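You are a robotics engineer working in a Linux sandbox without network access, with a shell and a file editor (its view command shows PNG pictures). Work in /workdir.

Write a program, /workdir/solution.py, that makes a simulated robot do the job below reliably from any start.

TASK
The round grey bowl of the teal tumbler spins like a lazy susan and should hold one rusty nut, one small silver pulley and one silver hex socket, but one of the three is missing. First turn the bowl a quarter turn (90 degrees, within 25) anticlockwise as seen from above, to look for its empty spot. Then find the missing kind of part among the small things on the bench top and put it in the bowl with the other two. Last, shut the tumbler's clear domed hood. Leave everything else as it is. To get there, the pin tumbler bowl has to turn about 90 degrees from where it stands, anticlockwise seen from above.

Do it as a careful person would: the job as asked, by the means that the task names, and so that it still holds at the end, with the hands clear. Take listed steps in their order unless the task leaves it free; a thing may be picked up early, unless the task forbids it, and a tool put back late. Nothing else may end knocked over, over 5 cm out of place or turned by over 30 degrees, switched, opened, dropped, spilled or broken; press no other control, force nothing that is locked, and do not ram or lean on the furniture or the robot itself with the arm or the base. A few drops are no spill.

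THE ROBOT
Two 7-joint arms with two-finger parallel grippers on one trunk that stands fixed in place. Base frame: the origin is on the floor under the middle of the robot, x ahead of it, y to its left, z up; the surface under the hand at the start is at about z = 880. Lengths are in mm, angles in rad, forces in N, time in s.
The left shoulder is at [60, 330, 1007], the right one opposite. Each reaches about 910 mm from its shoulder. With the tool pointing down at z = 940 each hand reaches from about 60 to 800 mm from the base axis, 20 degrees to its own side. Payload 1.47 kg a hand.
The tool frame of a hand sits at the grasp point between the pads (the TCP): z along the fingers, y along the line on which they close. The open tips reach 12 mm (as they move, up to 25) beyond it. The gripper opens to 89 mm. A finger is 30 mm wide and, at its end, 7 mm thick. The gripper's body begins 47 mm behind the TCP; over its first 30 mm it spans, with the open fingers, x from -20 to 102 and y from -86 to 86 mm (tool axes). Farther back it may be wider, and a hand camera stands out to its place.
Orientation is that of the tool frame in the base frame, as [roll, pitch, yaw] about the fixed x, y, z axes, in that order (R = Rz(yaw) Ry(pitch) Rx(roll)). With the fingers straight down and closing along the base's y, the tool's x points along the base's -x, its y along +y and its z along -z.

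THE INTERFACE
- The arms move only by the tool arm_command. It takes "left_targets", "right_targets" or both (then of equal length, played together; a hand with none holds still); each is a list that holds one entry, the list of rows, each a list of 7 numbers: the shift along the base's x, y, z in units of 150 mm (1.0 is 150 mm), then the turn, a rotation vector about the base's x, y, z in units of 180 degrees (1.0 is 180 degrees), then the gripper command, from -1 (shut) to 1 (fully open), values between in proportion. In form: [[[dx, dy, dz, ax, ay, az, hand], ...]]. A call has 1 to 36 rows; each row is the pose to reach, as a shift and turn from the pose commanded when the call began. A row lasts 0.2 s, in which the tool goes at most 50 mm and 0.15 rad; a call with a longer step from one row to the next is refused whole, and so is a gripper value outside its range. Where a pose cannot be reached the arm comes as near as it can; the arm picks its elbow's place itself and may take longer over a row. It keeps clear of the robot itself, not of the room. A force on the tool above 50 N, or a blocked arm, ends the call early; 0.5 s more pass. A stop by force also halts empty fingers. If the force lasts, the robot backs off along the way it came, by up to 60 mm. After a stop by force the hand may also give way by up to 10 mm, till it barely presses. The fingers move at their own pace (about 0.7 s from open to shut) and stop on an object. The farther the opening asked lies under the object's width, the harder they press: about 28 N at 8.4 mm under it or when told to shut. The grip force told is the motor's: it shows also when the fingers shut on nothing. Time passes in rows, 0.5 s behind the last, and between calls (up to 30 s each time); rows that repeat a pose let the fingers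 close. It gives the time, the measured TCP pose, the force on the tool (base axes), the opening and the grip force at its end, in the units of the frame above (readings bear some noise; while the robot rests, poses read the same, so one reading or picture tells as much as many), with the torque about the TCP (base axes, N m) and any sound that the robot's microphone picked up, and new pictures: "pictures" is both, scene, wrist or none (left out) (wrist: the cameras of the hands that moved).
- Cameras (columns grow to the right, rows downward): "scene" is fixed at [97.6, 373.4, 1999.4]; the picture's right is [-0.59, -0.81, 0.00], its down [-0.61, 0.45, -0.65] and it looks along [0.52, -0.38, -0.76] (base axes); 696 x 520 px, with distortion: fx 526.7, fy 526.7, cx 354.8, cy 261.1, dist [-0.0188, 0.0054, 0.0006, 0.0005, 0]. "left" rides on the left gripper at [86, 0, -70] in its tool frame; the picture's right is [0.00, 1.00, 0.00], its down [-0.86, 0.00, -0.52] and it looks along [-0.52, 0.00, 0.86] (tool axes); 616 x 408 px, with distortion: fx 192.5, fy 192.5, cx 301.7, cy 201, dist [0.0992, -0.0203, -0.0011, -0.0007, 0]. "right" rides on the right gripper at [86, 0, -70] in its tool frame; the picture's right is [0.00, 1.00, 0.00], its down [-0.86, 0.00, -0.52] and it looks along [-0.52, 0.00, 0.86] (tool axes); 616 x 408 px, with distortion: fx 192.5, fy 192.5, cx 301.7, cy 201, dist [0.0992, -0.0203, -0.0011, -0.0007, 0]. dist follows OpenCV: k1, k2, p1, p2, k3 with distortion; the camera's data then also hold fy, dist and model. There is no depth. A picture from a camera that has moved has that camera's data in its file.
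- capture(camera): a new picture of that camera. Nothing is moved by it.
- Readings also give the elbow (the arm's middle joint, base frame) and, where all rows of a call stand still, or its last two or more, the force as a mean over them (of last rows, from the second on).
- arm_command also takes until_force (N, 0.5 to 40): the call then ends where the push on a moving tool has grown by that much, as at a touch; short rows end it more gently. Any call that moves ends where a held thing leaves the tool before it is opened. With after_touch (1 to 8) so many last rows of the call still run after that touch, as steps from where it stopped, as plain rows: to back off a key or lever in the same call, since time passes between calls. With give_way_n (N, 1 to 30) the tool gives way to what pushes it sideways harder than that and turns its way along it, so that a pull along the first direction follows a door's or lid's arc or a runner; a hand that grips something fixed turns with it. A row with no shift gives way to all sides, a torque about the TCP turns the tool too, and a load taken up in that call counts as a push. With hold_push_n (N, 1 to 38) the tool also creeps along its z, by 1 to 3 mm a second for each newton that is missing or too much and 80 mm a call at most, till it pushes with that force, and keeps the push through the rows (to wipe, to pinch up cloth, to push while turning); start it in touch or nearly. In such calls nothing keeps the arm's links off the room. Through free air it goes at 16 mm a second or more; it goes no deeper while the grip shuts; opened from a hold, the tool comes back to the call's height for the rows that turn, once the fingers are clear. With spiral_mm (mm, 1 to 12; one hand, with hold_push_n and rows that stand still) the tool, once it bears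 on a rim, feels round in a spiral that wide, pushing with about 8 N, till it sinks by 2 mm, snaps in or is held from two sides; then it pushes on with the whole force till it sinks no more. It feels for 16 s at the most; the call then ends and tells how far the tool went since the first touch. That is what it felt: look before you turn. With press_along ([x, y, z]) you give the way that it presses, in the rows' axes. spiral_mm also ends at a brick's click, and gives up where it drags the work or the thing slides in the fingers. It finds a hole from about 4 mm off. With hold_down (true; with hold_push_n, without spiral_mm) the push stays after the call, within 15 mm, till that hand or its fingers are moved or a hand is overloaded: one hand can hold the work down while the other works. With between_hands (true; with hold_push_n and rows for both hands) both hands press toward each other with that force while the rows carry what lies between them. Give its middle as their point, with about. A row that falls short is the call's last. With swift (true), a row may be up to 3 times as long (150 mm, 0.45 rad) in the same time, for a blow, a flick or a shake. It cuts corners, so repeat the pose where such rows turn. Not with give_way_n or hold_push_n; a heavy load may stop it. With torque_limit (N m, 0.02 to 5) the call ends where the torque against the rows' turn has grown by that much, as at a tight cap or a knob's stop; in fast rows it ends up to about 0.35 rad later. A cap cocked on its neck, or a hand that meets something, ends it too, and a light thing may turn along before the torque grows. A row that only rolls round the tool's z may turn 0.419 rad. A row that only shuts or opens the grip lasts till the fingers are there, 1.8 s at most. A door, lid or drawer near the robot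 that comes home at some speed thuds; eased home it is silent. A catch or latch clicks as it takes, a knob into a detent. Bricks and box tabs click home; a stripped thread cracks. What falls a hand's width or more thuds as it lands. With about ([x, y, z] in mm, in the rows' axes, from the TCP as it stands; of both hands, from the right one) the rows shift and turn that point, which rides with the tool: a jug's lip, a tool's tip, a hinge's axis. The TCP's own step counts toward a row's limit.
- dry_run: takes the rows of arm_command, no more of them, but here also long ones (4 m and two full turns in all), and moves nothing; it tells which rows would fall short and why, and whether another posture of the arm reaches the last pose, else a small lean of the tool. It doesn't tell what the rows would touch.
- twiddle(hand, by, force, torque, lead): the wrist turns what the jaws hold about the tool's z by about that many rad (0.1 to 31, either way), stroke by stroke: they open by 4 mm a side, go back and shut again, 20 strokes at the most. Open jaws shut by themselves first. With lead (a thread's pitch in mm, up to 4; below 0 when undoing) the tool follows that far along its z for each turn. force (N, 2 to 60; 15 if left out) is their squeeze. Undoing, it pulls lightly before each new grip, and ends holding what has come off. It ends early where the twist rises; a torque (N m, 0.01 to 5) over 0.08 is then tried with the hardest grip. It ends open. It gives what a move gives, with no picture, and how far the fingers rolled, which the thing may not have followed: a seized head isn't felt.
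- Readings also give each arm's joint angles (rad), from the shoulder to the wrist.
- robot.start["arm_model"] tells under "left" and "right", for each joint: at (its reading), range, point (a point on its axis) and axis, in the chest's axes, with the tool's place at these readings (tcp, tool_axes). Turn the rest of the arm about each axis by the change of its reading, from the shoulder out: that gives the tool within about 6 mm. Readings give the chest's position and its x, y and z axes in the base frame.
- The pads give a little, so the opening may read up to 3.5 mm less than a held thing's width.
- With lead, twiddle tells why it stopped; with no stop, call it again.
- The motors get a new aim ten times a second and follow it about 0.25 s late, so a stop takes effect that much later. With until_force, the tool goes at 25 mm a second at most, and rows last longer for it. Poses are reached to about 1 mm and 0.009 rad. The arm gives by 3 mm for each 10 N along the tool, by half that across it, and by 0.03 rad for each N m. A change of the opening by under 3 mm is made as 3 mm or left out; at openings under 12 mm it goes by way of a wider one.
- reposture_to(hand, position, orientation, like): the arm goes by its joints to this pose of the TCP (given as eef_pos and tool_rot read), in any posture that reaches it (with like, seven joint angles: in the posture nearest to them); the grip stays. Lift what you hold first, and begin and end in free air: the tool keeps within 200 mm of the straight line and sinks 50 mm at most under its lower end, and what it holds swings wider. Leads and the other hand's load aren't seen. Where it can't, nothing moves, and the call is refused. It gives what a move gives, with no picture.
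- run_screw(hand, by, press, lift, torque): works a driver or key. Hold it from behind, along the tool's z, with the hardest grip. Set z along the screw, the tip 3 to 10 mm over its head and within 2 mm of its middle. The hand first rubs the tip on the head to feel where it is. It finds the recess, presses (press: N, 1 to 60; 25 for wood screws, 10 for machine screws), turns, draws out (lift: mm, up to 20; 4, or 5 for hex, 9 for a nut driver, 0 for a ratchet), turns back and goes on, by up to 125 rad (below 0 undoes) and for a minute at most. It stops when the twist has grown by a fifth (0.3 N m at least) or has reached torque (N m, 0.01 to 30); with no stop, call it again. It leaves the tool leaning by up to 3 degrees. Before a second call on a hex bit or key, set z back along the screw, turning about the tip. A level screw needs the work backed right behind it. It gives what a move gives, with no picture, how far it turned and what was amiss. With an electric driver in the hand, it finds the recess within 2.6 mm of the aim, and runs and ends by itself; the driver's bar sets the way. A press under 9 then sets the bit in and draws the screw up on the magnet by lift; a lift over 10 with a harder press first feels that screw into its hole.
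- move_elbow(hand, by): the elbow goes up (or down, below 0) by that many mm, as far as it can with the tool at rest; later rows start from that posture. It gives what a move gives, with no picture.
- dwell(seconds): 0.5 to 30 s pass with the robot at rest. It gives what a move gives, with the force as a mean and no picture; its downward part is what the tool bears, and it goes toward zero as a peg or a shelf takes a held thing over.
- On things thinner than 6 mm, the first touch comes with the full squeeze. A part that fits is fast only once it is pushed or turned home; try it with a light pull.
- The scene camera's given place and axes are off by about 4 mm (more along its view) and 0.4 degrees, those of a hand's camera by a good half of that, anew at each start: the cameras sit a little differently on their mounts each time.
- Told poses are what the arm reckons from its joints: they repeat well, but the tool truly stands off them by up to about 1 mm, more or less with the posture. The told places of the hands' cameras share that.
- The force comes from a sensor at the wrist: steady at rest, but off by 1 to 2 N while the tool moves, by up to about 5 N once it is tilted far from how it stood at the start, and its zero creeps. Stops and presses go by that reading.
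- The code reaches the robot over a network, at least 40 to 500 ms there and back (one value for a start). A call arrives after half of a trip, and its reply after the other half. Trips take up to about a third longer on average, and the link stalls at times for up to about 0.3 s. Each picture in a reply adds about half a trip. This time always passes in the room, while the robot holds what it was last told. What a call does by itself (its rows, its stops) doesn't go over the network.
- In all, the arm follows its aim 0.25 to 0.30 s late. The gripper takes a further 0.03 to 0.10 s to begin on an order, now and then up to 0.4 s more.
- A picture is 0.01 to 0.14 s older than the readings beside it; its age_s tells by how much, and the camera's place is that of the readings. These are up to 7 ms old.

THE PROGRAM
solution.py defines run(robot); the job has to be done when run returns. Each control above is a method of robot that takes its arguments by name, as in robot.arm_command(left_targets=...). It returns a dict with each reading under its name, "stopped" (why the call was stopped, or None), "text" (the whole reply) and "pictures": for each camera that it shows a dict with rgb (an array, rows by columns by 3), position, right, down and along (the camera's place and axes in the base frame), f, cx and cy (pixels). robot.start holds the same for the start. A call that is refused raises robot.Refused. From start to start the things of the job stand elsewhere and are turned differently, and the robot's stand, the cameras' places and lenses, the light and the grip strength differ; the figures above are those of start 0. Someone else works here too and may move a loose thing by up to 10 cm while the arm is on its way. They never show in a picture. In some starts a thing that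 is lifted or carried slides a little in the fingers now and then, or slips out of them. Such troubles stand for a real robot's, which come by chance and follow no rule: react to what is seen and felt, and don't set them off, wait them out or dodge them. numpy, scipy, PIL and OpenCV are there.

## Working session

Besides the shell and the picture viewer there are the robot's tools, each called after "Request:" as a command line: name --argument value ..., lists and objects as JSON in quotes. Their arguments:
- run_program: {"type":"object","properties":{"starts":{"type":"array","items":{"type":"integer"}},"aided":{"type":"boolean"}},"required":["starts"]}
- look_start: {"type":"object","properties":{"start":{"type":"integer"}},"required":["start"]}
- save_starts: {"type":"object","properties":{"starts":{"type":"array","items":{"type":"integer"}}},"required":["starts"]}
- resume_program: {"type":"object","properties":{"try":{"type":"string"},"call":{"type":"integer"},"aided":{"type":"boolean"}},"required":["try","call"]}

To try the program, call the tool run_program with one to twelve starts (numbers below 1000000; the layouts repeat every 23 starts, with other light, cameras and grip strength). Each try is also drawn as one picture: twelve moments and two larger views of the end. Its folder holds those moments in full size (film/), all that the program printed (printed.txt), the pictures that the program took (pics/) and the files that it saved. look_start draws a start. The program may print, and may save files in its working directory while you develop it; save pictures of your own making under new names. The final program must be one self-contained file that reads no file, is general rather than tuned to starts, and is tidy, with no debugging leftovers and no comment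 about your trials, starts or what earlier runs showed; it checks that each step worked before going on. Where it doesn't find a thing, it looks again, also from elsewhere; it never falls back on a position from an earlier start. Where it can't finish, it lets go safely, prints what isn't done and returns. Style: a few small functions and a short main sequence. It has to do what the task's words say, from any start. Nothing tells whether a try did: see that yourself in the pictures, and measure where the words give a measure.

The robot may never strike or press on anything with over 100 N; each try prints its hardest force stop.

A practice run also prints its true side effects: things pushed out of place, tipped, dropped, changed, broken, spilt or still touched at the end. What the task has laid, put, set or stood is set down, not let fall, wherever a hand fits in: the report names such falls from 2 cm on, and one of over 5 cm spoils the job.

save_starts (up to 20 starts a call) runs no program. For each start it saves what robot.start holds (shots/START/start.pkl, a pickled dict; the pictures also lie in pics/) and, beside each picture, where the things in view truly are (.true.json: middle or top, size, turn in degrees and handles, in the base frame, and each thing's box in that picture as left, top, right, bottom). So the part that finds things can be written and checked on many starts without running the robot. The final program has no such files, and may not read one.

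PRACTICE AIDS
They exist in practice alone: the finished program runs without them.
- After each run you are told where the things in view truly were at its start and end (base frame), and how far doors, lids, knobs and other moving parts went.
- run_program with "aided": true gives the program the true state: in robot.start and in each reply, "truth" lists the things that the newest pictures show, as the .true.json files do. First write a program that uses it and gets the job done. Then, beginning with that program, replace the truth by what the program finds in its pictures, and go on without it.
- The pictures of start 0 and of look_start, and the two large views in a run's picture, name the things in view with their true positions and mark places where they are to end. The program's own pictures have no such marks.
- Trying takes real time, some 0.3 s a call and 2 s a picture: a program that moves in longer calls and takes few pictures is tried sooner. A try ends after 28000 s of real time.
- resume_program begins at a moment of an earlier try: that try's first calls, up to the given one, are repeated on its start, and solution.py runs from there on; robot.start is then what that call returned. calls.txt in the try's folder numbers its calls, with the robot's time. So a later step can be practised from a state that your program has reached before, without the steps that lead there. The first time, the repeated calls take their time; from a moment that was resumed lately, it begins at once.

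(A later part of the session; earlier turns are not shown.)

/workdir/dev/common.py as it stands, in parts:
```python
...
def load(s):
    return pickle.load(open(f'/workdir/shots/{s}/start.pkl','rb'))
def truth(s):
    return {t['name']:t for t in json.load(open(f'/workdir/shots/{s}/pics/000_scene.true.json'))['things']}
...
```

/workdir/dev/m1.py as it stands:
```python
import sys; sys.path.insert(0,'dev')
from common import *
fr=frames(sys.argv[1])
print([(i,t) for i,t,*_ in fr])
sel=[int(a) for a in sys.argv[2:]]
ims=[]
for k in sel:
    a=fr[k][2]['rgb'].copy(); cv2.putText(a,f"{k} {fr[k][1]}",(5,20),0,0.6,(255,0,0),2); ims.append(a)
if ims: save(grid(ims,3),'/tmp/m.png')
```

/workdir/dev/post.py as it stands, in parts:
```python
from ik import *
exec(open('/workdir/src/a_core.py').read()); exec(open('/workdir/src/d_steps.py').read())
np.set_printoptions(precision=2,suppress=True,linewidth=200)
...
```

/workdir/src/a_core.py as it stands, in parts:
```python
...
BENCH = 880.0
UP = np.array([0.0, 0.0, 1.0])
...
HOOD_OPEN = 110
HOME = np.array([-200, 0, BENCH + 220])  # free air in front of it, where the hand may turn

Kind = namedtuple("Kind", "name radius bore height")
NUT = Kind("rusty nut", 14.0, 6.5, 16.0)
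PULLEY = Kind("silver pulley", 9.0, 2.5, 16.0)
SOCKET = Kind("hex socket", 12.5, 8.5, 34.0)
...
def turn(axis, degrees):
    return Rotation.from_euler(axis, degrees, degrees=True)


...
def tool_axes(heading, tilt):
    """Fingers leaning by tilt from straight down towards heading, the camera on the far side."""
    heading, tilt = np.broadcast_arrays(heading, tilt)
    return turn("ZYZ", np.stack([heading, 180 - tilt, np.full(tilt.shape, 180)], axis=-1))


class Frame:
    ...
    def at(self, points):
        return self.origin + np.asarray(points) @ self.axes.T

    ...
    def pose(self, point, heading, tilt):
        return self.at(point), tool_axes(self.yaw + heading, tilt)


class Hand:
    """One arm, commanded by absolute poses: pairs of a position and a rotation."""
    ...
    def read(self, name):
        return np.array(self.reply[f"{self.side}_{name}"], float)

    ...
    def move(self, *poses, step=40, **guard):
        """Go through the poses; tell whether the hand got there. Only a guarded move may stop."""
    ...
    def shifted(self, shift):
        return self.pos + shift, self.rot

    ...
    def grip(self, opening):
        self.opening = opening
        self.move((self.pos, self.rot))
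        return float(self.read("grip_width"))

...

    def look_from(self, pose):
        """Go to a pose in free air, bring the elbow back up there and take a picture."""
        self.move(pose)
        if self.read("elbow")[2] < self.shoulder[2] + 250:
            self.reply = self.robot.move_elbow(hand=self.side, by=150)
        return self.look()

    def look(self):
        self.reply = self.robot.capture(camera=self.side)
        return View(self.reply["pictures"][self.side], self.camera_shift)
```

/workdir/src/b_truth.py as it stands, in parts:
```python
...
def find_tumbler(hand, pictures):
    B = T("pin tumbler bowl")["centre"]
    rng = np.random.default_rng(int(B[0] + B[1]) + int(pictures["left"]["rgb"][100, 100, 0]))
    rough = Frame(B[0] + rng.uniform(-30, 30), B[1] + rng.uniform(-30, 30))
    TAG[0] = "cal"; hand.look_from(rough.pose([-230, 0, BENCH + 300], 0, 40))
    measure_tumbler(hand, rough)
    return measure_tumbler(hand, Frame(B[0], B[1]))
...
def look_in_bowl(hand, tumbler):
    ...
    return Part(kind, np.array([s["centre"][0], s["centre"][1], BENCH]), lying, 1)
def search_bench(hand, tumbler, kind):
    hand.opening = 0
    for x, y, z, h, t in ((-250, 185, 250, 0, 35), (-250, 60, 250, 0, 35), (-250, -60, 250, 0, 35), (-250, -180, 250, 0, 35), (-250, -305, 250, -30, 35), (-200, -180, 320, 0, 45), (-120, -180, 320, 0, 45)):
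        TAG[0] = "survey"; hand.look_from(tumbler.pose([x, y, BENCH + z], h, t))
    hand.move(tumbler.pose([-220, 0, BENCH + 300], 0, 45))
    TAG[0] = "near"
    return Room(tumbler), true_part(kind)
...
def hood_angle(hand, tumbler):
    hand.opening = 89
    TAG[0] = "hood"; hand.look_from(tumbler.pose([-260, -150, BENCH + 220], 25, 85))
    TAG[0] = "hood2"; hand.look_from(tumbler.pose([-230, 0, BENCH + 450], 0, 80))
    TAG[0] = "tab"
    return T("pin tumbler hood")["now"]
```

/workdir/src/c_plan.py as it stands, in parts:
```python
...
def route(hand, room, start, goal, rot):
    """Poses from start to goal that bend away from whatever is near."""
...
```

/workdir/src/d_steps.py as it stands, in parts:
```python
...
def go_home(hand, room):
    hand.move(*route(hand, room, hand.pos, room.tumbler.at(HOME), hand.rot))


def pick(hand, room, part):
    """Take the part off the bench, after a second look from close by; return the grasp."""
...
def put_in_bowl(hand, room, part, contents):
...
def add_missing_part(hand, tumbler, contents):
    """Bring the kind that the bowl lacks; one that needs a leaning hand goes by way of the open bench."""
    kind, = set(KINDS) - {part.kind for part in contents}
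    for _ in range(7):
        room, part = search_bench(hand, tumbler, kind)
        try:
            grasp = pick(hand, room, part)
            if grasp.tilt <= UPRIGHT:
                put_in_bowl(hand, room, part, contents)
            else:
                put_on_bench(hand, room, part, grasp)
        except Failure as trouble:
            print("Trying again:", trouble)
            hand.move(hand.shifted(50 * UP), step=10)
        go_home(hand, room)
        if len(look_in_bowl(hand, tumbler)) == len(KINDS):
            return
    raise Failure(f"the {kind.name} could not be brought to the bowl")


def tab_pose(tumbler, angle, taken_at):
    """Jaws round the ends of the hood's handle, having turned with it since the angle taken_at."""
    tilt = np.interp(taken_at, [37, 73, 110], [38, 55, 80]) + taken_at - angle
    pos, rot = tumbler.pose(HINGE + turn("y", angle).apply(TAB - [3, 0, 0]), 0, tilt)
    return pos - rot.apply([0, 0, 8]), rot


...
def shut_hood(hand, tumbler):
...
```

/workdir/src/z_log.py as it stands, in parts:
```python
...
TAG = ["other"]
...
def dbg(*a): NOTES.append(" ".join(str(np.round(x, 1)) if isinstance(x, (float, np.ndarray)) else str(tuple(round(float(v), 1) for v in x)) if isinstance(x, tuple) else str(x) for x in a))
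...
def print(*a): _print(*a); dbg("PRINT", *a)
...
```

View /tmp/m.png

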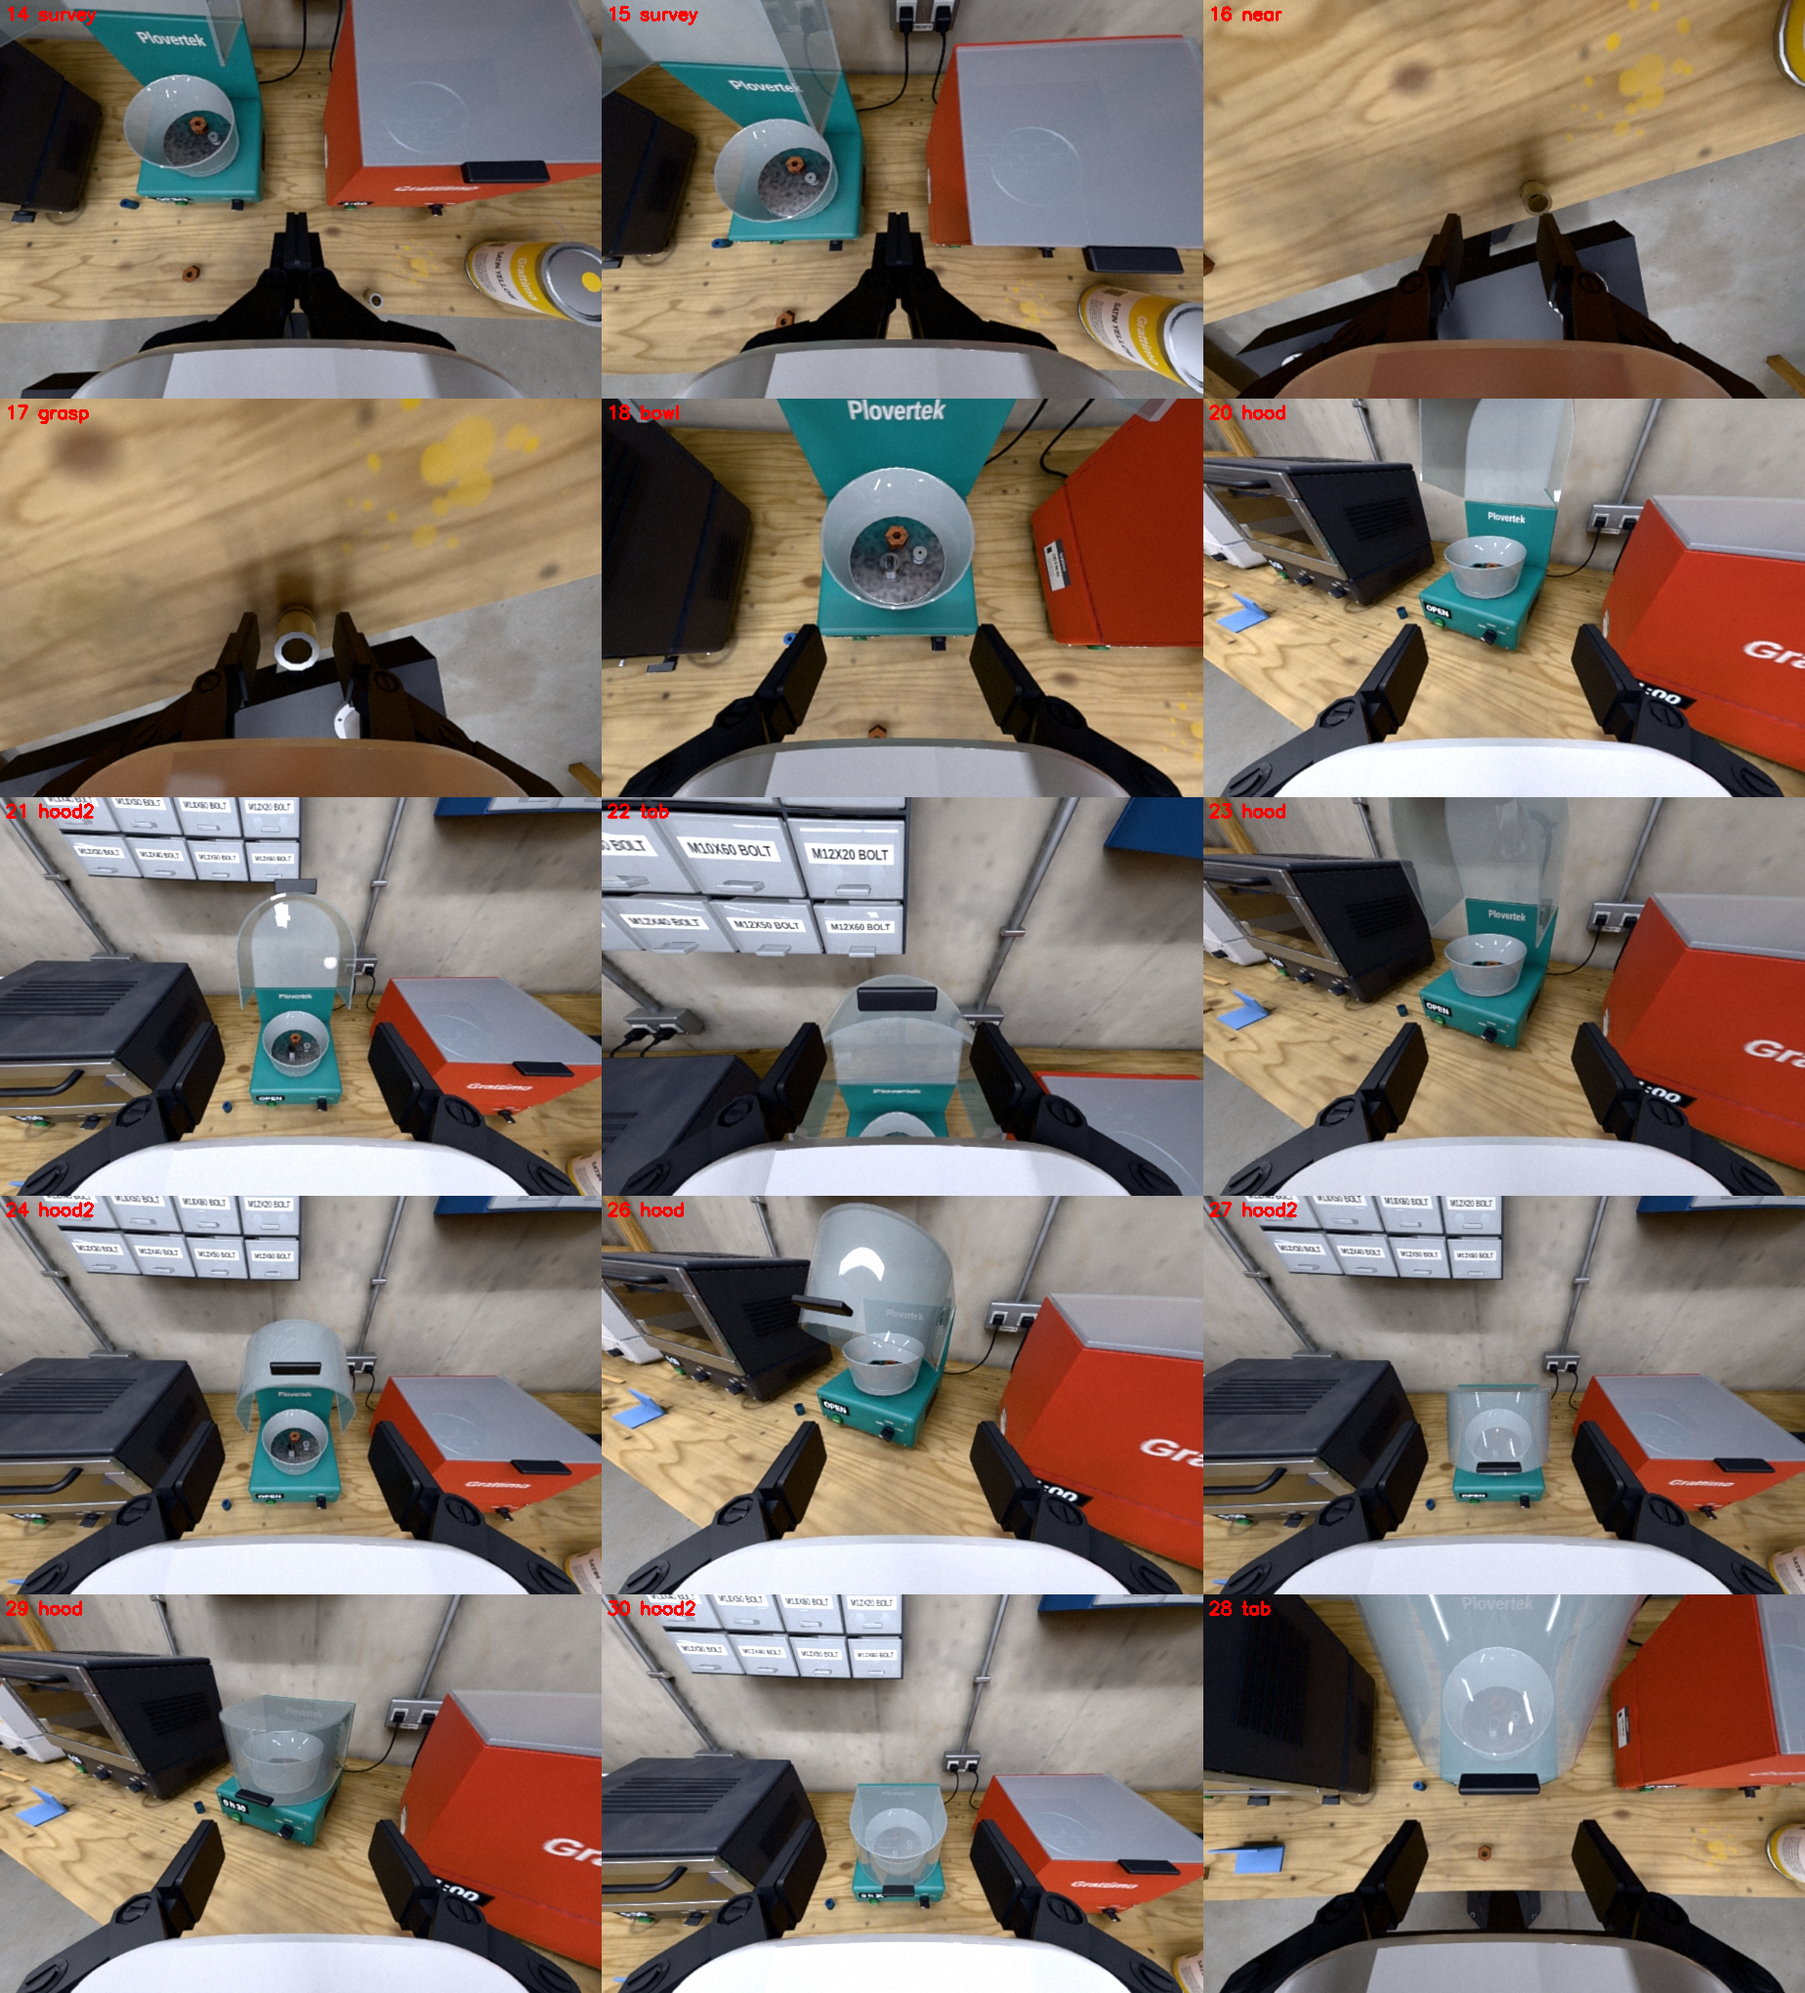

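```bash
cd /workdir && python - <<'E'
import sys; sys.path.insert(0,'dev')
from common import *
t=truth(20)
B=np.array(t['pin tumbler bowl']['centre'])*[1,1,0]
print(B)
seen={}
for s in (0,3,20):
  import json
  t=truth(s); B=np.array(t['pin tumbler bowl']['centre'])*[1,1,0]
  for cam in ('scene','left','right'):
    for th in json.load(open(f'shots/{s}/pics/000_{cam}.true.json'))['things']:
        if th['name'] not in seen:
            seen[th['name']]=1
            c=th.get('centre') or th.get('top')
            print(th['name'], np.round(np.array(c)-B), th.get('size'), th.get('yaw'))
E
cat dev/ik.py | head -40
```

```text
[714.  80.   0.]
pin tumbler bowl [  0.   0. 988.] None None
sixteen millimeter hex socket [ -33. -157.  897.] [25.0, 25.0, 34.0] -98.0
pin tumbler bowl floor [  0.   0. 976.] [80.0, 80.0] -90.0
pin tumbler hood [ 102.    0. 1227.] None None
paint shaker lid [  -5. -380. 1124.] None None
settled yellow quart paint can [-239. -580.  941.] [108.0, 108.0, 122.0] -90.0
powder coat oven door [-129.  440. 1068.] None None
paint shaker timer dial [-123. -462.  924.] None None
powder coat oven timer dial [-133.  318.  924.] None None
paint shaker cradle [   0. -380.  998.] None None
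lead screw coupler [-106.  170.  892.] [19.0, 19.0, 25.0] 90.0
pin tumbler start button [-108.   60.  905.] None None
paint shaker start button [-118. -300.  905.] None None
belt pulley [-30.   0. 984.] [18.0, 17.0, 16.0] 90.0
powder coat oven heat dial [-133.  440.  924.] None None
paint shaker [   6. -380. 1000.] [260.0, 240.0, 240.0] -90.0
import sys; sys.path.insert(0,'/workdir/dev')
from common import *
M=load(0)['arm_model']['left']
RANGE=np.array(M['range'])
def jac(q):
    P,A,t,R=fk(M,q); return np.vstack([np.cross(A,t-P).T/1000,A.T]),t,R
def step(q,pos,Rm,n=4,pull=None,k=0):
    for _ in range(n):
        J,t,R=jac(q); e=np.r_[(pos-t)/1000,Rotation.from_matrix(Rm@R.T).as_rotvec()]
        Ji=J.T@np.linalg.inv(J@J.T+1e-5*np.eye(6)); q=q+Ji@e
        if pull is not None: q=q+(np.eye(7)-Ji@J)@(pull-q)*k
        q=np.clip(q,RANGE[:,0],RANGE[:,1])
    return q
def go(q,pos,rot,**kw):
    _,_,t,R=fk(M,q); r0=Rotation.from_matrix(R); v=(rot*r0.inv()).as_rotvec()
    n=int(max(np.linalg.norm(pos-t)/20,np.linalg.norm(v)/0.07))+1; Q=[]
    for s in np.arange(1,n+1)/n:
        q=step(q,t+(pos-t)*s,(Rotation.from_rotvec(v*s)*r0).as_matrix(),2,**kw); Q.append(q)
    return np.array(Q)
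if __name__=='__main__':
    np.set_printoptions(precision=2,suppress=True,linewidth=200)
    for r,idx in (('009_start43',(108,111,114,116,124)),('009_start34',(96,98,99,102)),('008_start0',(64,66,68,69,81))):
        log=pickle.load(open(f'/workdir/runs/{r}/log.pkl','rb'))
        for i in idx:
            a,b=log[i-1],log[i]; j=i-1
            while 'left_joint angles' not in log[j]: j-=1
            q0=np.array(log[j]['left_joint angles']); q1=np.array(b['left_joint angles'])
            Q=go(q0,np.array(b['left_eef_pos']),Rotation.from_euler('xyz',b['left_tool_rot']))
            print(r,i,'from',q0,'sim',q1,'diff',Q[-1]-q1)
```

View /workdir/start0/pics/000_scene.png

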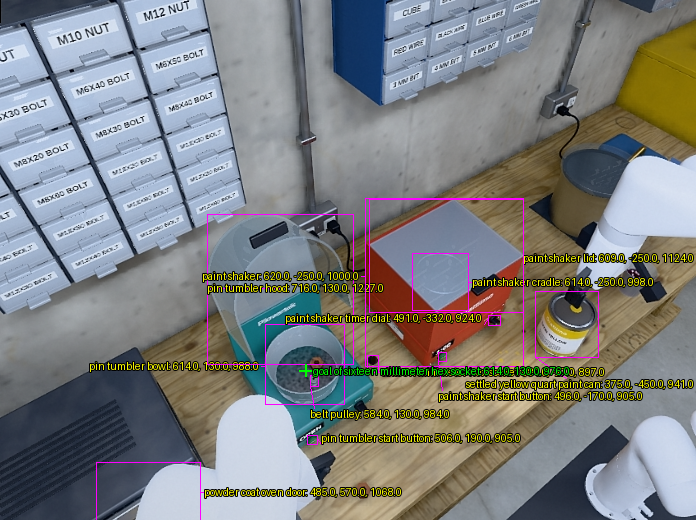

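```bash
cd /workdir && python - <<'E'
import re
p='src/a_core.py'; s=open(p).read()
s=s.replace('''HOME = np.array([-200, 0, BENCH + 220])  # free air in front of it, where the hand may turn
''','''HOME = np.array([-200, 0, BENCH + 220])  # free air in front of it, where the hand may turn
PERCH = np.array([-260, 0, BENCH + 440])  # high and clear of everything, where the arm may unwind
EASY_POSTURE = [0.3, -0.8, 0.6, 2.3, -1.25, 1.0, 1.45]
''')
s=s.replace('''    def look_from(self, pose):''','''    def unwind(self, pose):
        """Go to a pose in free air and take up the posture that is far from the joints' limits."""
        self.move(pose)
        self.reply = self.robot.reposture_to(hand=self.side, position=list(self.pos), like=EASY_POSTURE,
                                             orientation=list(self.rot.as_euler("xyz")))

    def look_from(self, pose):''')
open(p,'w').write(s)
p='src/b_truth.py'; s=open(p).read()
s=s.replace('''    TAG[0] = "hood"; hand.look_from(tumbler.pose([-260, -150, BENCH + 220], 25, 85))
    TAG[0] = "hood2"; hand.look_from(tumbler.pose([-230, 0, BENCH + 450], 0, 80))
''','''    TAG[0] = "hood"; hand.look_from(tumbler.pose([-250, -100, BENCH + 220], 0, 60))
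    hand.unwind(tumbler.pose(PERCH, 0, 75)); dbg("unwound", hand.read("joint angles"), hand.read("eef_pos") - hand.pos)
    TAG[0] = "hood2"; hand.look()
''')
s=s.replace('''def search_bench(hand, tumbler, kind):
    hand.opening = 0
''','''def search_bench(hand, tumbler, kind):
    hand.opening = 0
    hand.unwind(tumbler.pose(PERCH, 0, 75)); dbg("unwound", hand.read("joint angles"), hand.read("eef_pos") - hand.pos)
''')
open(p,'w').write(s)
p='src/d_steps.py'; s=open(p).read()
s=s.replace("[38, 55, 80]","[38, 55, 95]")
open(p,'w').write(s)
E
cat > dev/e_lay.py <<'E'

def run(robot):
    hand, idle = Hand(robot, "left"), Hand(robot, "right")
    idle.move(idle.shifted([-100, -250, 60]))
    hand.opening = 0
    hand.move((hand.pos, turn("z", 90) * hand.rot), (hand.pos, tool_axes(0, 0)))
    TAG[0] = "first"; hand.look_from((np.array([330., 130, 1230]), tool_axes(0, 55)))
    tumbler = find_tumbler(hand, robot.start["pictures"])
    contents = look_in_bowl(hand, tumbler)
    rng = np.random.default_rng(int(robot.start["pictures"]["left"]["rgb"].sum()))
    for n in range(4):
        room, part = search_bench(hand, tumbler, SOCKET)
        try:
            grasp = pick(hand, room, part)
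            if n < 3:
                spot = tumbler.at([(rng.uniform(-280, -190), rng.uniform(-330, 200), BENCH), (rng.uniform(-150, -60), -180, BENCH), (rng.uniform(-280, -190), rng.uniform(-330, 200), BENCH)][n])
                heading = rng.uniform(-60, 30) if n != 1 else 0
                tilt = 70 if part.lying is None and grasp.tilt < 30 else 10
                if n != 1 and part.lying is not None and rng.random() < 0.7: heading = rng.uniform(-90, 60)
                rot = tool_axes(heading, tilt)
                pos = spot + [0, 0, 14 + 10 * np.cos(np.radians(tilt)) + 15 * np.sin(np.radians(tilt))] - rot.apply([0, 0, 15])
                if tilt == 70: pos += [0, 0, 12]
                go_home(hand, room)
                hand.move(*route(hand, room, pos + 50 * UP, tumbler.at(HOME), rot)[::-1])
                hand.move((pos, rot), step=5, until_force=3)
                hand.grip(40)
                hand.move(hand.shifted(50 * UP))
            else:
                put_in_bowl(hand, room, part, contents)
        except Failure as trouble:
            print("Trying again:", trouble)
            hand.move(hand.shifted(50 * UP), step=10)
        go_home(hand, room)
    look_in_bowl(hand, tumbler)
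    shut_hood(hand, tumbler)
E
cat src/a_core.py src/b_truth.py src/c_plan.py src/d_steps.py dev/e_lay.py src/z_log.py > solution.py; python -m py_compile solution.py
```

```text
(no output)
```

Request:
run_program --starts '[24,27,34,43]' --aided true

```text
start 24: the program ran to its end; ended at 353 s after 187 calls; force stops 0; side effects: none; picture: runs/010_start24/film.png
truly, at the start (base frame, mm): pin tumbler bowl middle [614.0, 130.0, 988.0], turned to -0.0 degrees (shut 0.0, open 360.0); sixteen millimeter hex socket middle [317.0, -24.0, 897.0], turned -134.0 degrees; pin tumbler bowl floor top [614.0, 130.0, 976.0], turned -90.0 degrees; pin tumbler hood middle [716.0, 130.0, 1227.0], turned to 110.0 degrees (shut 0.0, open 110.0); paint shaker lid middle [609.0, -250.0, 1124.0], turned to -0.0 degrees (shut 0.0, open 110.0); settled yellow quart paint can middle [375.0, -450.0, 941.0], turned -90.0 degrees; powder coat oven door middle [485.0, 570.0, 1068.0], turned to -0.0 degrees (shut 0.0, open 85.0); paint shaker timer dial middle [491.0, -332.0, 924.0], turned to 0.0 degrees (shut 0.0, open 120.0); powder coat oven timer dial middle [481.0, 448.0, 924.0], turned to 0.0 degrees (shut 0.0, open 120.0); paint shaker cradle middle [614.0, -250.0, 998.0], slid to -0.0 (shut -30.0, open 30.0); lead screw coupler middle [508.0, 300.0, 892.0], turned 90.0 degrees; pin tumbler start button middle [506.0, 190.0, 905.0], slid to -0.0 (shut 0.0, open 3.0); paint shaker start button middle [496.0, -170.0, 905.0], slid to -0.0 (shut 0.0, open 3.0); belt pulley middle [584.0, 130.0, 984.0], turned 90.0 degrees; powder coat oven heat dial middle [481.0, 570.0, 924.0], turned to 0.0 degrees (shut 0.0, open 120.0); paint shaker middle [620.0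, -250.0, 1000.0], turned -90.0 degrees
truly, at the end (base frame, mm): pin tumbler bowl middle [614.0, 130.0, 988.0], turned to 0.0 degrees (shut 0.0, open 360.0); sixteen millimeter hex socket middle [451.0, 203.0, 893.0], turned -20.0 degrees; pin tumbler hood middle [602.0, 130.0, 1054.0], turned to -0.0 degrees (shut 0.0, open 110.0); settled yellow quart paint can middle [375.0, -450.0, 941.0], turned -90.0 degrees; belt pulley middle [584.0, 130.0, 984.0], turned 90.0 degrees; frothy silicone cup middle [365.0, -730.0, 920.0], turned 90.0 degrees; pin tumbler timer dial middle [501.0, 68.0, 924.0], turned to 0.0 degrees (shut 0.0, open 120.0); pin tumbler start button middle [506.0, 190.0, 905.0], slid to -0.0 (shut 0.0, open 3.0)
truly, parts that move: pin tumbler bowl turns from 0 (shut) to 360 (open) degrees: -0 at the start, -0 to -0 on the way, 0 at the end; pin tumbler hood turns from 0 (shut) to 110 (open) degrees: 110 at the start, -0 to 110 on the way, -0 at the end; paint shaker lid turns from 0 (shut) to 110 (open) degrees: -0 at the start, -0 to -0 on the way, -0 at the end; powder coat oven door turns from 0 (shut) to 85 (open) degrees: -0 at the start, -0 to -0 on the way, -0 at the end; paint shaker timer dial turns from 0 (shut) to 120 (open) degrees: 0 at the start, 0 to 0 on the way, 0 at the end; powder coat oven timer dial turns from 0 (shut) to 120 (open) degrees: 0 at the start, 0 to 0 on the way, 0 at the end; paint shaker cradle slides from -30 (shut) to 30 (open) mm: -0 at the start, -0 to -0 on the way, -0 at the end; pin tumbler start button slides from 0 (shut) to 3 (open) mm: -0 at the start, -0 to -0 on the way, -0 at the end
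Trying again: something is in the way of the part

start 27: the program ran to its end; ended at 379 s after 185 calls; force stops 0; side effects: none; picture: runs/010_start27/film.png
truly, at the start (base frame, mm): pin tumbler bowl middle [614.0, 130.0, 988.0], turned to -0.0 degrees (shut 0.0, open 360.0); sixteen millimeter hex socket middle [328.0, -90.0, 897.0], turned -138.0 degrees; pin tumbler bowl floor top [614.0, 130.0, 976.0], turned -90.0 degrees; pin tumbler hood middle [716.0, 130.0, 1227.0], turned to 110.0 degrees (shut 0.0, open 110.0); paint shaker lid middle [609.0, -250.0, 1124.0], turned to -0.0 degrees (shut 0.0, open 110.0); settled yellow quart paint can middle [375.0, -450.0, 941.0], turned -90.0 degrees; powder coat oven door middle [485.0, 570.0, 1068.0], turned to -0.0 degrees (shut 0.0, open 85.0); paint shaker timer dial middle [491.0, -332.0, 924.0], turned to 0.0 degrees (shut 0.0, open 120.0); powder coat oven timer dial middle [481.0, 448.0, 924.0], turned to 0.0 degrees (shut 0.0, open 120.0); paint shaker cradle middle [614.0, -250.0, 998.0], slid to -0.0 (shut -30.0, open 30.0); lead screw coupler middle [508.0, 300.0, 892.0], turned 90.0 degrees; pin tumbler start button middle [506.0, 190.0, 905.0], slid to -0.0 (shut 0.0, open 3.0); paint shaker start button middle [496.0, -170.0, 905.0], slid to -0.0 (shut 0.0, open 3.0); belt pulley middle [584.0, 130.0, 984.0], turned 90.0 degrees; powder coat oven heat dial middle [481.0, 570.0, 924.0], turned to 0.0 degrees (shut 0.0, open 120.0); paint shaker middle [620.0, -250.0, 1000.0], turned -90.0 degrees
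truly, at the end (base frame, mm): pin tumbler bowl middle [614.0, 130.0, 988.0], turned to 0.0 degrees (shut 0.0, open 360.0); sixteen millimeter hex socket middle [454.0, 254.0, 893.0], turned -17.0 degrees; pin tumbler hood middle [602.0, 130.0, 1054.0], turned to -0.0 degrees (shut 0.0, open 110.0); settled yellow quart paint can middle [375.0, -450.0, 941.0], turned -90.0 degrees; belt pulley middle [584.0, 130.0, 984.0], turned 90.0 degrees; frothy silicone cup middle [365.0, -730.0, 920.0], turned 90.0 degrees; pin tumbler timer dial middle [501.0, 68.0, 924.0], turned to 0.0 degrees (shut 0.0, open 120.0); pin tumbler start button middle [506.0, 190.0, 905.0], slid to -0.0 (shut 0.0, open 3.0)
truly, parts that move: pin tumbler bowl turns from 0 (shut) to 360 (open) degrees: -0 at the start, -0 to -0 on the way, 0 at the end; pin tumbler hood turns from 0 (shut) to 110 (open) degrees: 110 at the start, -0 to 110 on the way, -0 at the end; paint shaker lid turns from 0 (shut) to 110 (open) degrees: -0 at the start, -0 to -0 on the way, -0 at the end; powder coat oven door turns from 0 (shut) to 85 (open) degrees: -0 at the start, -0 to -0 on the way, -0 at the end; paint shaker timer dial turns from 0 (shut) to 120 (open) degrees: 0 at the start, 0 to 0 on the way, 0 at the end; powder coat oven timer dial turns from 0 (shut) to 120 (open) degrees: 0 at the start, 0 to 0 on the way, 0 at the end; paint shaker cradle slides from -30 (shut) to 30 (open) mm: -0 at the start, -0 to -0 on the way, -0 at the end; pin tumbler start button slides from 0 (shut) to 3 (open) mm: -0 at the start, -0 to -0 on the way, -0 at the end
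Trying again: something is in the way of the part

start 34: the program ran to its end; ended at 231 s after 131 calls; force stops 0; side effects: socket is still touched; picture: runs/010_start34/film.png
truly, at the start (base frame, mm): pin tumbler bowl middle [714.0, 130.0, 988.0], turned to -0.0 degrees (shut 0.0, open 360.0); sixteen millimeter hex socket middle [508.0, 77.0, 897.0], turned 77.0 degrees; pin tumbler bowl floor top [714.0, 130.0, 976.0], turned -90.0 degrees; pin tumbler hood middle [816.0, 130.0, 1227.0], turned to 110.0 degrees (shut 0.0, open 110.0); settled yellow quart paint can middle [475.0, -450.0, 941.0], turned -90.0 degrees; powder coat oven door middle [585.0, 570.0, 1068.0], turned to -0.0 degrees (shut 0.0, open 85.0); paint shaker timer dial middle [591.0, -332.0, 924.0], turned to 0.0 degrees (shut 0.0, open 120.0); paint shaker lid middle [709.0, -250.0, 1124.0], turned to -0.0 degrees (shut 0.0, open 110.0); powder coat oven timer dial middle [581.0, 448.0, 924.0], turned to 0.0 degrees (shut 0.0, open 120.0); lead screw coupler middle [608.0, 300.0, 892.0], turned 90.0 degrees
truly, at the end (base frame, mm): pin tumbler bowl middle [714.0, 130.0, 988.0], turned to -0.0 degrees (shut 0.0, open 360.0); sixteen millimeter hex socket middle [689.0, 149.0, 1085.0], turned 134.0 degrees; pin tumbler bowl floor top [714.0, 130.0, 976.0], turned -90.0 degrees; pin tumbler hood middle [816.0, 130.0, 1227.0], turned to 110.0 degrees (shut 0.0, open 110.0); belt pulley middle [684.0, 130.0, 984.0], turned 90.0 degrees; pin tumbler middle [720.0, 130.0, 990.0], turned -90.0 degrees; pin tumbler timer dial middle [601.0, 68.0, 924.0], turned to 0.0 degrees (shut 0.0, open 120.0); pin tumbler start button middle [606.0, 190.0, 905.0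], slid to -0.0 (shut 0.0, open 3.0); lead screw coupler middle [608.0, 300.0, 892.0], turned 90.0 degrees; pin tumbler cord middle [918.0, -4.0, 936.0]; size-twelve sixty millimeter bolt drawer middle [940.0, 173.0, 1356.0], slid to 0.0 (shut 0.0, open 115.0); pin tumbler plug middle [984.0, -68.0, 1040.0], turned -90.0 degrees; size-twelve fifty millimeter bolt drawer middle [940.0, 278.0, 1356.0], slid to 0.0 (shut 0.0, open 115.0); paint shaker start button middle [596.0, -170.0, 905.0], slid to -0.0 (shut 0.0, open 3.0); paint shaker lid middle [709.0, -250.0, 1124.0], turned to -0.0 degrees (shut 0.0, open 110.0); size-twelve twenty millimeter bolt drawer middle [940.0, 173.0, 1422.0], slid to 0.0 (shut 0.0, open 115.0)
truly, parts that move: pin tumbler bowl turns from 0 (shut) to 360 (open) degrees: -0 at the start, -0 to -0 on the way, -0 at the end; pin tumbler hood turns from 0 (shut) to 110 (open) degrees: 110 at the start, 110 to 110 on the way, 110 at the end; powder coat oven door turns from 0 (shut) to 85 (open) degrees: -0 at the start, -0 to -0 on the way, -0 at the end; paint shaker timer dial turns from 0 (shut) to 120 (open) degrees: 0 at the start, 0 to 0 on the way, 0 at the end; paint shaker lid turns from 0 (shut) to 110 (open) degrees: -0 at the start, -0 to -0 on the way, -0 at the end; powder coat oven timer dial turns from 0 (shut) to 120 (open) degrees: 0 at the start, 0 to 0 on the way, 0 at the end; pin tumbler timer dial turns from 0 (shut) to 120 (open) degrees: 0 at the start, 0 to 0 on the way, 0 at the end; pin tumbler start button slides from 0 (shut) to 3 (open) mm: -0 at the start, -0 to -0 on the way, -0 at the end
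Trying again: the arm fell short of its aim
CRASH ^^^^^^^^
  File "solution.py", line 120, in move
    raise Failure("the arm fell short of its aim")
<run_path>.Failure: the arm fell short of its aim

start 43: the program ran to its end; ended at 269 s after 127 calls; force stops 0; side effects: socket is still touched; picture: runs/010_start43/film.png
truly, at the start (base frame, mm): pin tumbler bowl middle [714.0, 80.0, 988.0], turned to -0.0 degrees (shut 0.0, open 360.0); sixteen millimeter hex socket middle [792.0, -105.0, 897.0], turned -153.0 degrees; pin tumbler bowl floor top [714.0, 80.0, 976.0], turned -90.0 degrees; pin tumbler hood middle [816.0, 80.0, 1227.0], turned to 110.0 degrees (shut 0.0, open 110.0); powder coat oven door middle [585.0, 520.0, 1068.0], turned to -0.0 degrees (shut 0.0, open 85.0); settled yellow quart paint can middle [475.0, -500.0, 941.0], turned -90.0 degrees; paint shaker lid middle [709.0, -300.0, 1124.0], turned to -0.0 degrees (shut 0.0, open 110.0); powder coat oven timer dial middle [581.0, 398.0, 924.0], turned to 0.0 degrees (shut 0.0, open 120.0); paint shaker timer dial middle [591.0, -382.0, 924.0], turned to 0.0 degrees (shut 0.0, open 120.0); paint shaker start button middle [596.0, -220.0, 905.0], slid to -0.0 (shut 0.0, open 3.0); powder coat oven heat dial middle [581.0, 520.0, 924.0], turned to 0.0 degrees (shut 0.0, open 120.0); lead screw coupler middle [608.0, 250.0, 892.0], turned 90.0 degrees
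truly, at the end (base frame, mm): pin tumbler bowl middle [714.0, 80.0, 988.0], turned to -0.0 degrees (shut 0.0, open 360.0); sixteen millimeter hex socket middle [690.0, 100.0, 1086.0], turned 109.0 degrees; pin tumbler bowl floor top [714.0, 80.0, 976.0], turned -90.0 degrees; pin tumbler hood middle [816.0, 80.0, 1227.0], turned to 110.0 degrees (shut 0.0, open 110.0); belt pulley middle [684.0, 80.0, 984.0], turned 90.0 degrees; pin tumbler middle [720.0, 80.0, 990.0], turned -90.0 degrees; pin tumbler timer dial middle [601.0, 18.0, 924.0], turned to 0.0 degrees (shut 0.0, open 120.0); pin tumbler start button middle [606.0, 140.0, 905.0], slid to -0.0 (shut 0.0, open 3.0); lead screw coupler middle [608.0, 250.0, 892.0], turned 90.0 degrees; size-twelve sixty millimeter bolt drawer middle [940.0, 122.0, 1356.0], slid to 0.0 (shut 0.0, open 115.0); pin tumbler plug middle [984.0, -118.0, 1040.0], turned -90.0 degrees; size-twelve fifty millimeter bolt drawer middle [940.0, 227.0, 1356.0], slid to 0.0 (shut 0.0, open 115.0); paint shaker start button middle [596.0, -220.0, 905.0], slid to -0.0 (shut 0.0, open 3.0); paint shaker lid middle [709.0, -300.0, 1124.0], turned to -0.0 degrees (shut 0.0, open 110.0); size-twelve twenty millimeter bolt drawer middle [940.0, 122.0, 1422.0], slid to 0.0 (shut 0.0, open 115.0); paint shaker cradle middle [714.0, -300.0, 998.0], slid to -0.0 (shut -30.0, open 30.0)
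truly, parts that move: pin tumbler bowl turns from 0 (shut) to 360 (open) degrees: -0 at the start, -0 to -0 on the way, -0 at the end; pin tumbler hood turns from 0 (shut) to 110 (open) degrees: 110 at the start, 110 to 110 on the way, 110 at the end; powder coat oven door turns from 0 (shut) to 85 (open) degrees: -0 at the start, -0 to -0 on the way, -0 at the end; paint shaker lid turns from 0 (shut) to 110 (open) degrees: -0 at the start, -0 to -0 on the way, -0 at the end; powder coat oven timer dial turns from 0 (shut) to 120 (open) degrees: 0 at the start, 0 to 0 on the way, 0 at the end; paint shaker timer dial turns from 0 (shut) to 120 (open) degrees: 0 at the start, 0 to 0 on the way, 0 at the end; paint shaker start button slides from 0 (shut) to 3 (open) mm: -0 at the start, -0 to -0 on the way, -0 at the end; powder coat oven heat dial turns from 0 (shut) to 120 (open) degrees: 0 at the start, 0 to 0 on the way, 0 at the end
Trying again: the arm fell short of its aim
CRASH ^^^^^^^^
  File "solution.py", line 120, in move
    raise Failure("the arm fell short of its aim")
<run_path>.Failure: the arm fell short of its aim
```

```bash
cd /workdir && for s in 24 27 34 43; do echo == $s; cut -c1-170 runs/010_start$s/notes.txt | grep -v -e '^shift' -e '^lying' | head -34; done; cat dev/show.py
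```

```text
== 24
unwound [ 0.6 -0.9  0.2  2.3 -0.9  0.9  1.1] [ 0.1 -0.2  0.1]
grasp [315. -23. 916.] (-20.0, 10.0, 49.0, 13.0) route 20 99.4
width 25.1 28.1 [0.7 0.4 0. ]
unwound [ 0.6 -0.9  0.2  2.3 -0.9  0.9  1.1] [-0.3  0.   0. ]
grasp [ 393. -176.  910.] (-24.0, 10.0, 49.0, 13.0) route 30 18.8
width 24.8 28.1 [0.1 0.5 0.3]
unwound [ 0.6 -0.9  0.2  2.3 -0.9  0.9  1.1] [-0.4 -0.2  0.1]
grasp [471. -50. 910.] (-2.0, 10.0, 49.0, 13.0) route 20 29.5
width 24.8 27.3 [-0.1  0.2  0.4]
unwound [ 0.6 -0.9  0.2  2.3 -0.9  0.9  1.1] [-0.2  0.1  0.1]
grasp [341.  93. 910.] (56.0, 10.0, 49.0, 13.0) route 14 90.6
width 25.1 27.8 [0.3 0.4 0.7]
place [   8.   19. 1006.] (66.0, 10.0, 43.1, 9.6)
   [ 138 stopped: stopped in row 3 (left hand): the force on the tool changed  [-0.4, -0.6, -0.2] ]
touched down at [-0.4 -0.4 88.2] [-0.4 -0.6 -0.2] 25.1
PRINT Trying again: something is in the way of the part
   [ 142 ['heard: thud'] ]
unwound [ 0.6 -0.9  0.2  2.3 -0.9  0.9  1.1] [-0.2  0.   0.3]
hood 110.0
tab 70.0 16.5 [-1.2  1.9  3. ] [ 0.1 -0.   0.2  1.6 -2.   0.4  2. ]
swung 70.0 16.9 [-0.3  2.1  3.9] [ 0.2 -0.3  0.3  2.5 -2.7  1.4  2.7]
unwound [ 0.6 -0.9  0.2  2.3 -0.9  0.9  1.1] [-0.3 -0.1  0. ]
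hood 73.8
tab 70.0 16.9 [-0.2  1.3  0.3] [ 0.6 -0.4 -0.   1.9 -0.7  0.8  0.8]
swung 70.0 16.8 [1.9 2.2 1.3] [ 0.3 -0.7  0.4  2.7 -2.1  0.7  2.4]
unwound [ 0.6 -0.9  0.2  2.3 -0.9  0.9  1.1] [ 0.  -0.4  0.2]
hood 37.0
tab 70.0 16.6 [-2.1  3.   0.4] [ 0.7 -0.5 -0.1  2.2 -0.5  0.9  0.9]
swung 70.0 16.9 [-2.   0.8  0.4] [ 0.2 -0.4  0.3  2.6 -1.9  0.5  2.3]
   [ 180 stopped: stopped in row 19 (left hand): the force on the tool changed [0.6, 3.2, 1.1] ]
home [ 0.3  0.1 -0.9] [0.6 3.2 1.1]
unwound [ 0.6 -0.9  0.2  2.3 -0.9  0.9  1.1] [-0.4 -0.3 -0.2]
hood -0.0
== 27
unwound [ 0.6 -0.9  0.2  2.3 -0.9  0.9  1.1] [-0.1  0.  -0.1]
grasp [326. -89. 916.] (-20.0, 10.0, 49.0, 13.0) route 23 78.5
width 25.1 27.7 [-0.1 -0.4 -0.3]
unwound [ 0.7 -0.9  0.2  2.3 -0.9  0.9  1.2] [ 0.5 -0.4  0.1]
grasp [353.  64. 910.] (-6.0, 10.0, 49.6, 13.0) route 15 88.0
width 25.1 27.7 [-0.2 -0.3 -0.2]
unwound [ 0.6 -0.9  0.2  2.3 -0.9  0.9  1.1] [0.3 0.5 0.3]
grasp [500. -49. 908.] (0.0, 60.0, 49.6, 13.0) route 22 29.2
width 25.1 28.1 [-0.7 -0.1  0. ]
unwound [ 0.6 -0.9  0.2  2.3 -0.9  0.9  1.1] [-0.5 -0.3  0.5]
grasp [357. 308. 910.] (-72.0, 10.0, 49.0, 13.0) route 20 79.0
width 24.8 27.7 [-0.3  0.1  0.2]
place [   8.   19. 1006.] (66.0, 10.0, 42.8, 9.6)
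   [ 137 stopped: stopped in row 3 (left hand): the force on the tool changed  [0.0, -1.8, -1.1] ]
touched down at [-0.1 -0.7 88.4] [ 0.  -1.8 -1.1] 24.8
PRINT Trying again: something is in the way of the part
   [ 141 ['heard: thud'] ]
unwound [ 0.7 -0.9  0.2  2.3 -0.9  0.9  1.1] [ 0.  -0.1  0. ]
hood 110.0
tab 70.1 16.5 [-1.9 -0.9  3. ] [ 0.2 -0.   0.1  1.6 -2.   0.4  2. ]
swung 70.1 16.4 [-1.5  0.5  3.9] [ 0.3 -0.3  0.3  2.5 -2.7  1.4  2.7]
unwound [ 0.6 -0.9  0.2  2.3 -0.9  0.9  1.1] [ 0.3  0.1 -0.4]
hood 73.7
tab 70.1 17.2 [ 0.2 -0.3  0.1] [ 0.6 -0.4 -0.   1.9 -0.7  0.8  0.8]
swung 70.1 16.9 [-1.5  0.2  0.4] [ 0.3 -0.7  0.4  2.7 -2.1  0.7  2.4]
unwound [ 0.6 -0.9  0.2  2.3 -0.9  0.9  1.1] [ 0.  -0.6  0.4]
hood 36.9
tab 70.1 16.8 [-0.9  0.5  0.2] [ 0.7 -0.5 -0.1  2.2 -0.5  0.9  0.8]
swung 70.1 16.5 [-0.2 -0.3 -0.1] [ 0.2 -0.4  0.3  2.6 -1.9  0.5  2.3]
   [ 178 stopped: stopped in row 18 (left hand): the force on the tool changed [0.6, 0.6, 1.4] ]
home [ 0.6  0.1 -0.4] [0.6 0.6 1.4]
unwound [ 0.6 -0.9  0.2  2.3 -0.9  0.9  1.1] [-0.2 -0.6 -0.5]
hood -0.0
== 34
unwound [ 0.4 -0.7  0.2  2.2 -0.9  0.6  1.1] [0.1 0.  0.6]
grasp [506.  79. 916.] (-40.0, 10.0, 49.0, 13.0) route 13 44.6
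width 25.2 27.9 [0.1 0.2 0.1]
unwound [ 0.4 -0.7  0.2  2.2 -0.9  0.6  1.1] [0.  0.2 0.4]
grasp [417. 317. 910.] (10.0, 10.0, 49.6, 13.0) route 22 91.7
width 24.8 28.3 [0.1 0.3 0.2]
unwound [ 0.4 -0.7  0.2  2.2 -0.9  0.6  1.1] [0.3 0.  0.4]
grasp [589. -50. 910.] (0.0, 10.0, 49.0, 11.5) route 21 11.5
width 24.8 27.6 [0.2 0.2 0.2]
unwound [ 0.4 -0.7  0.2  2.2 -0.9  0.6  1.1] [-0.1  0.5  0.7]
grasp [467. 261. 910.] (-42.0, 10.0, 49.0, 13.0) route 17 92.6
width 24.8 27.7 [0.  0.2 0.6]
place [   7.   19. 1006.] (44.0, 10.0, 36.8, 5.9)
PRINT Trying again: the arm fell short of its aim
PRINT CRASH ^^^^^^^^
  File "solution.py", line 120, in move
    raise Failure("the arm fell short of its aim")
<run_path>.Failure: the arm fell short of its aim

Traceback (most recent call last):
  File "solution.py", line 506, in run
    put_in_bowl(hand, room, part, contents)
    ~~~~~~~~~~~^^^^^^^^^^^^^^^^^^^^^^^^^^^^
  File "solution.py", line 396, in put_in_bowl
    hand.move(*route(hand, room, place.pos + (RIM - FLOOR + 30) * UP, home, rot)[::-1])
    ~~~~~~~~~^^^^^^^^^^^^^^^^^^^^^^^^^^^^^^^^^^^^^^^^^^^^^^^^^^^^^^^^^^^^^^^^^^^^^^^^^^
  File "solution.py", line 120, in move
    raise Failure("the arm fell short of its aim")
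<run_path>.Failure: the arm fell short of its aim

During handling of the above exception, another exception occurred:

Traceback (most recent call last):
  File "solution.py", line 543, in run
== 43
unwound [ 0.4 -0.6  0.3  2.1 -1.   0.7  1.2] [ 0.4 -0.2 -0.4]
grasp [ 781. -104.  916.] (-6.0, 50.0, 31.0, 3.8) route 33 3.8
width 24.8 27.9 [ 0.  -0.2  0. ]
unwound [ 0.5 -0.6  0.2  2.1 -1.   0.7  1.2] [-0.8 -0.6 -0.5]
grasp [ 494. -244.  910.] (-42.0, 10.0, 49.6, 13.0) route 30 29.8
width 24.8 27.9 [-0.2 -0.2  0.5]
unwound [ 0.4 -0.6  0.3  2.1 -1.   0.7  1.2] [ 0.4 -0.5  0.2]
grasp [604. -90. 910.] (2.0, 55.0, 49.0, 13.0) route 22 25.4
width 24.8 27.7 [0.2 0.2 0.3]
unwound [ 0.4 -0.6  0.3  2.1 -1.   0.7  1.2] [-0.1  0.3 -0.7]
grasp [424. 279. 910.] (-32.0, 10.0, 49.0, 13.0) route 22 95.2
width 24.8 27.6 [ 0.1 -0.2  0.6]
place [   7.   20. 1006.] (18.0, 10.0, 30.8, 3.0)
PRINT Trying again: the arm fell short of its aim
PRINT CRASH ^^^^^^^^
  File "solution.py", line 120, in move
    raise Failure("the arm fell short of its aim")
<run_path>.Failure: the arm fell short of its aim

Traceback (most recent call last):
  File "solution.py", line 506, in run
    put_in_bowl(hand, room, part, contents)
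    ~~~~~~~~~~~^^^^^^^^^^^^^^^^^^^^^^^^^^^^
  File "solution.py", line 396, in put_in_bowl
    hand.move(*route(hand, room, place.pos + (RIM - FLOOR + 30) * UP, home, rot)[::-1])
    ~~~~~~~~~^^^^^^^^^^^^^^^^^^^^^^^^^^^^^^^^^^^^^^^^^^^^^^^^^^^^^^^^^^^^^^^^^^^^^^^^^^
  File "solution.py", line 120, in move
    raise Failure("the arm fell short of its aim")
<run_path>.Failure: the arm fell short of its aim

During handling of the above exception, another exception occurred:

Traceback (most recent call last):
  File "solution.py", line 543, in run
import pickle, sys, numpy as np
np.set_printoptions(precision=2,suppress=True,linewidth=200)
log=pickle.load(open(f'/workdir/runs/{sys.argv[1]}/log.pkl','rb'))
for i in range(int(sys.argv[2]),min(int(sys.argv[3]),len(log))):
    e=log[i]
    if 'left_eef_pos' in e and e['call']!='capture': print(i,e['call'][:3],e['tag'],e['time_s'],np.round(e['left_eef_pos']),np.array(e['left_tool_rot']),np.array(e['left_joint angles']),np.round(e['left_elbow']),e['left_grip_width'],e['left_wrist_force'],(e['stopped'] or '')[:70])
```

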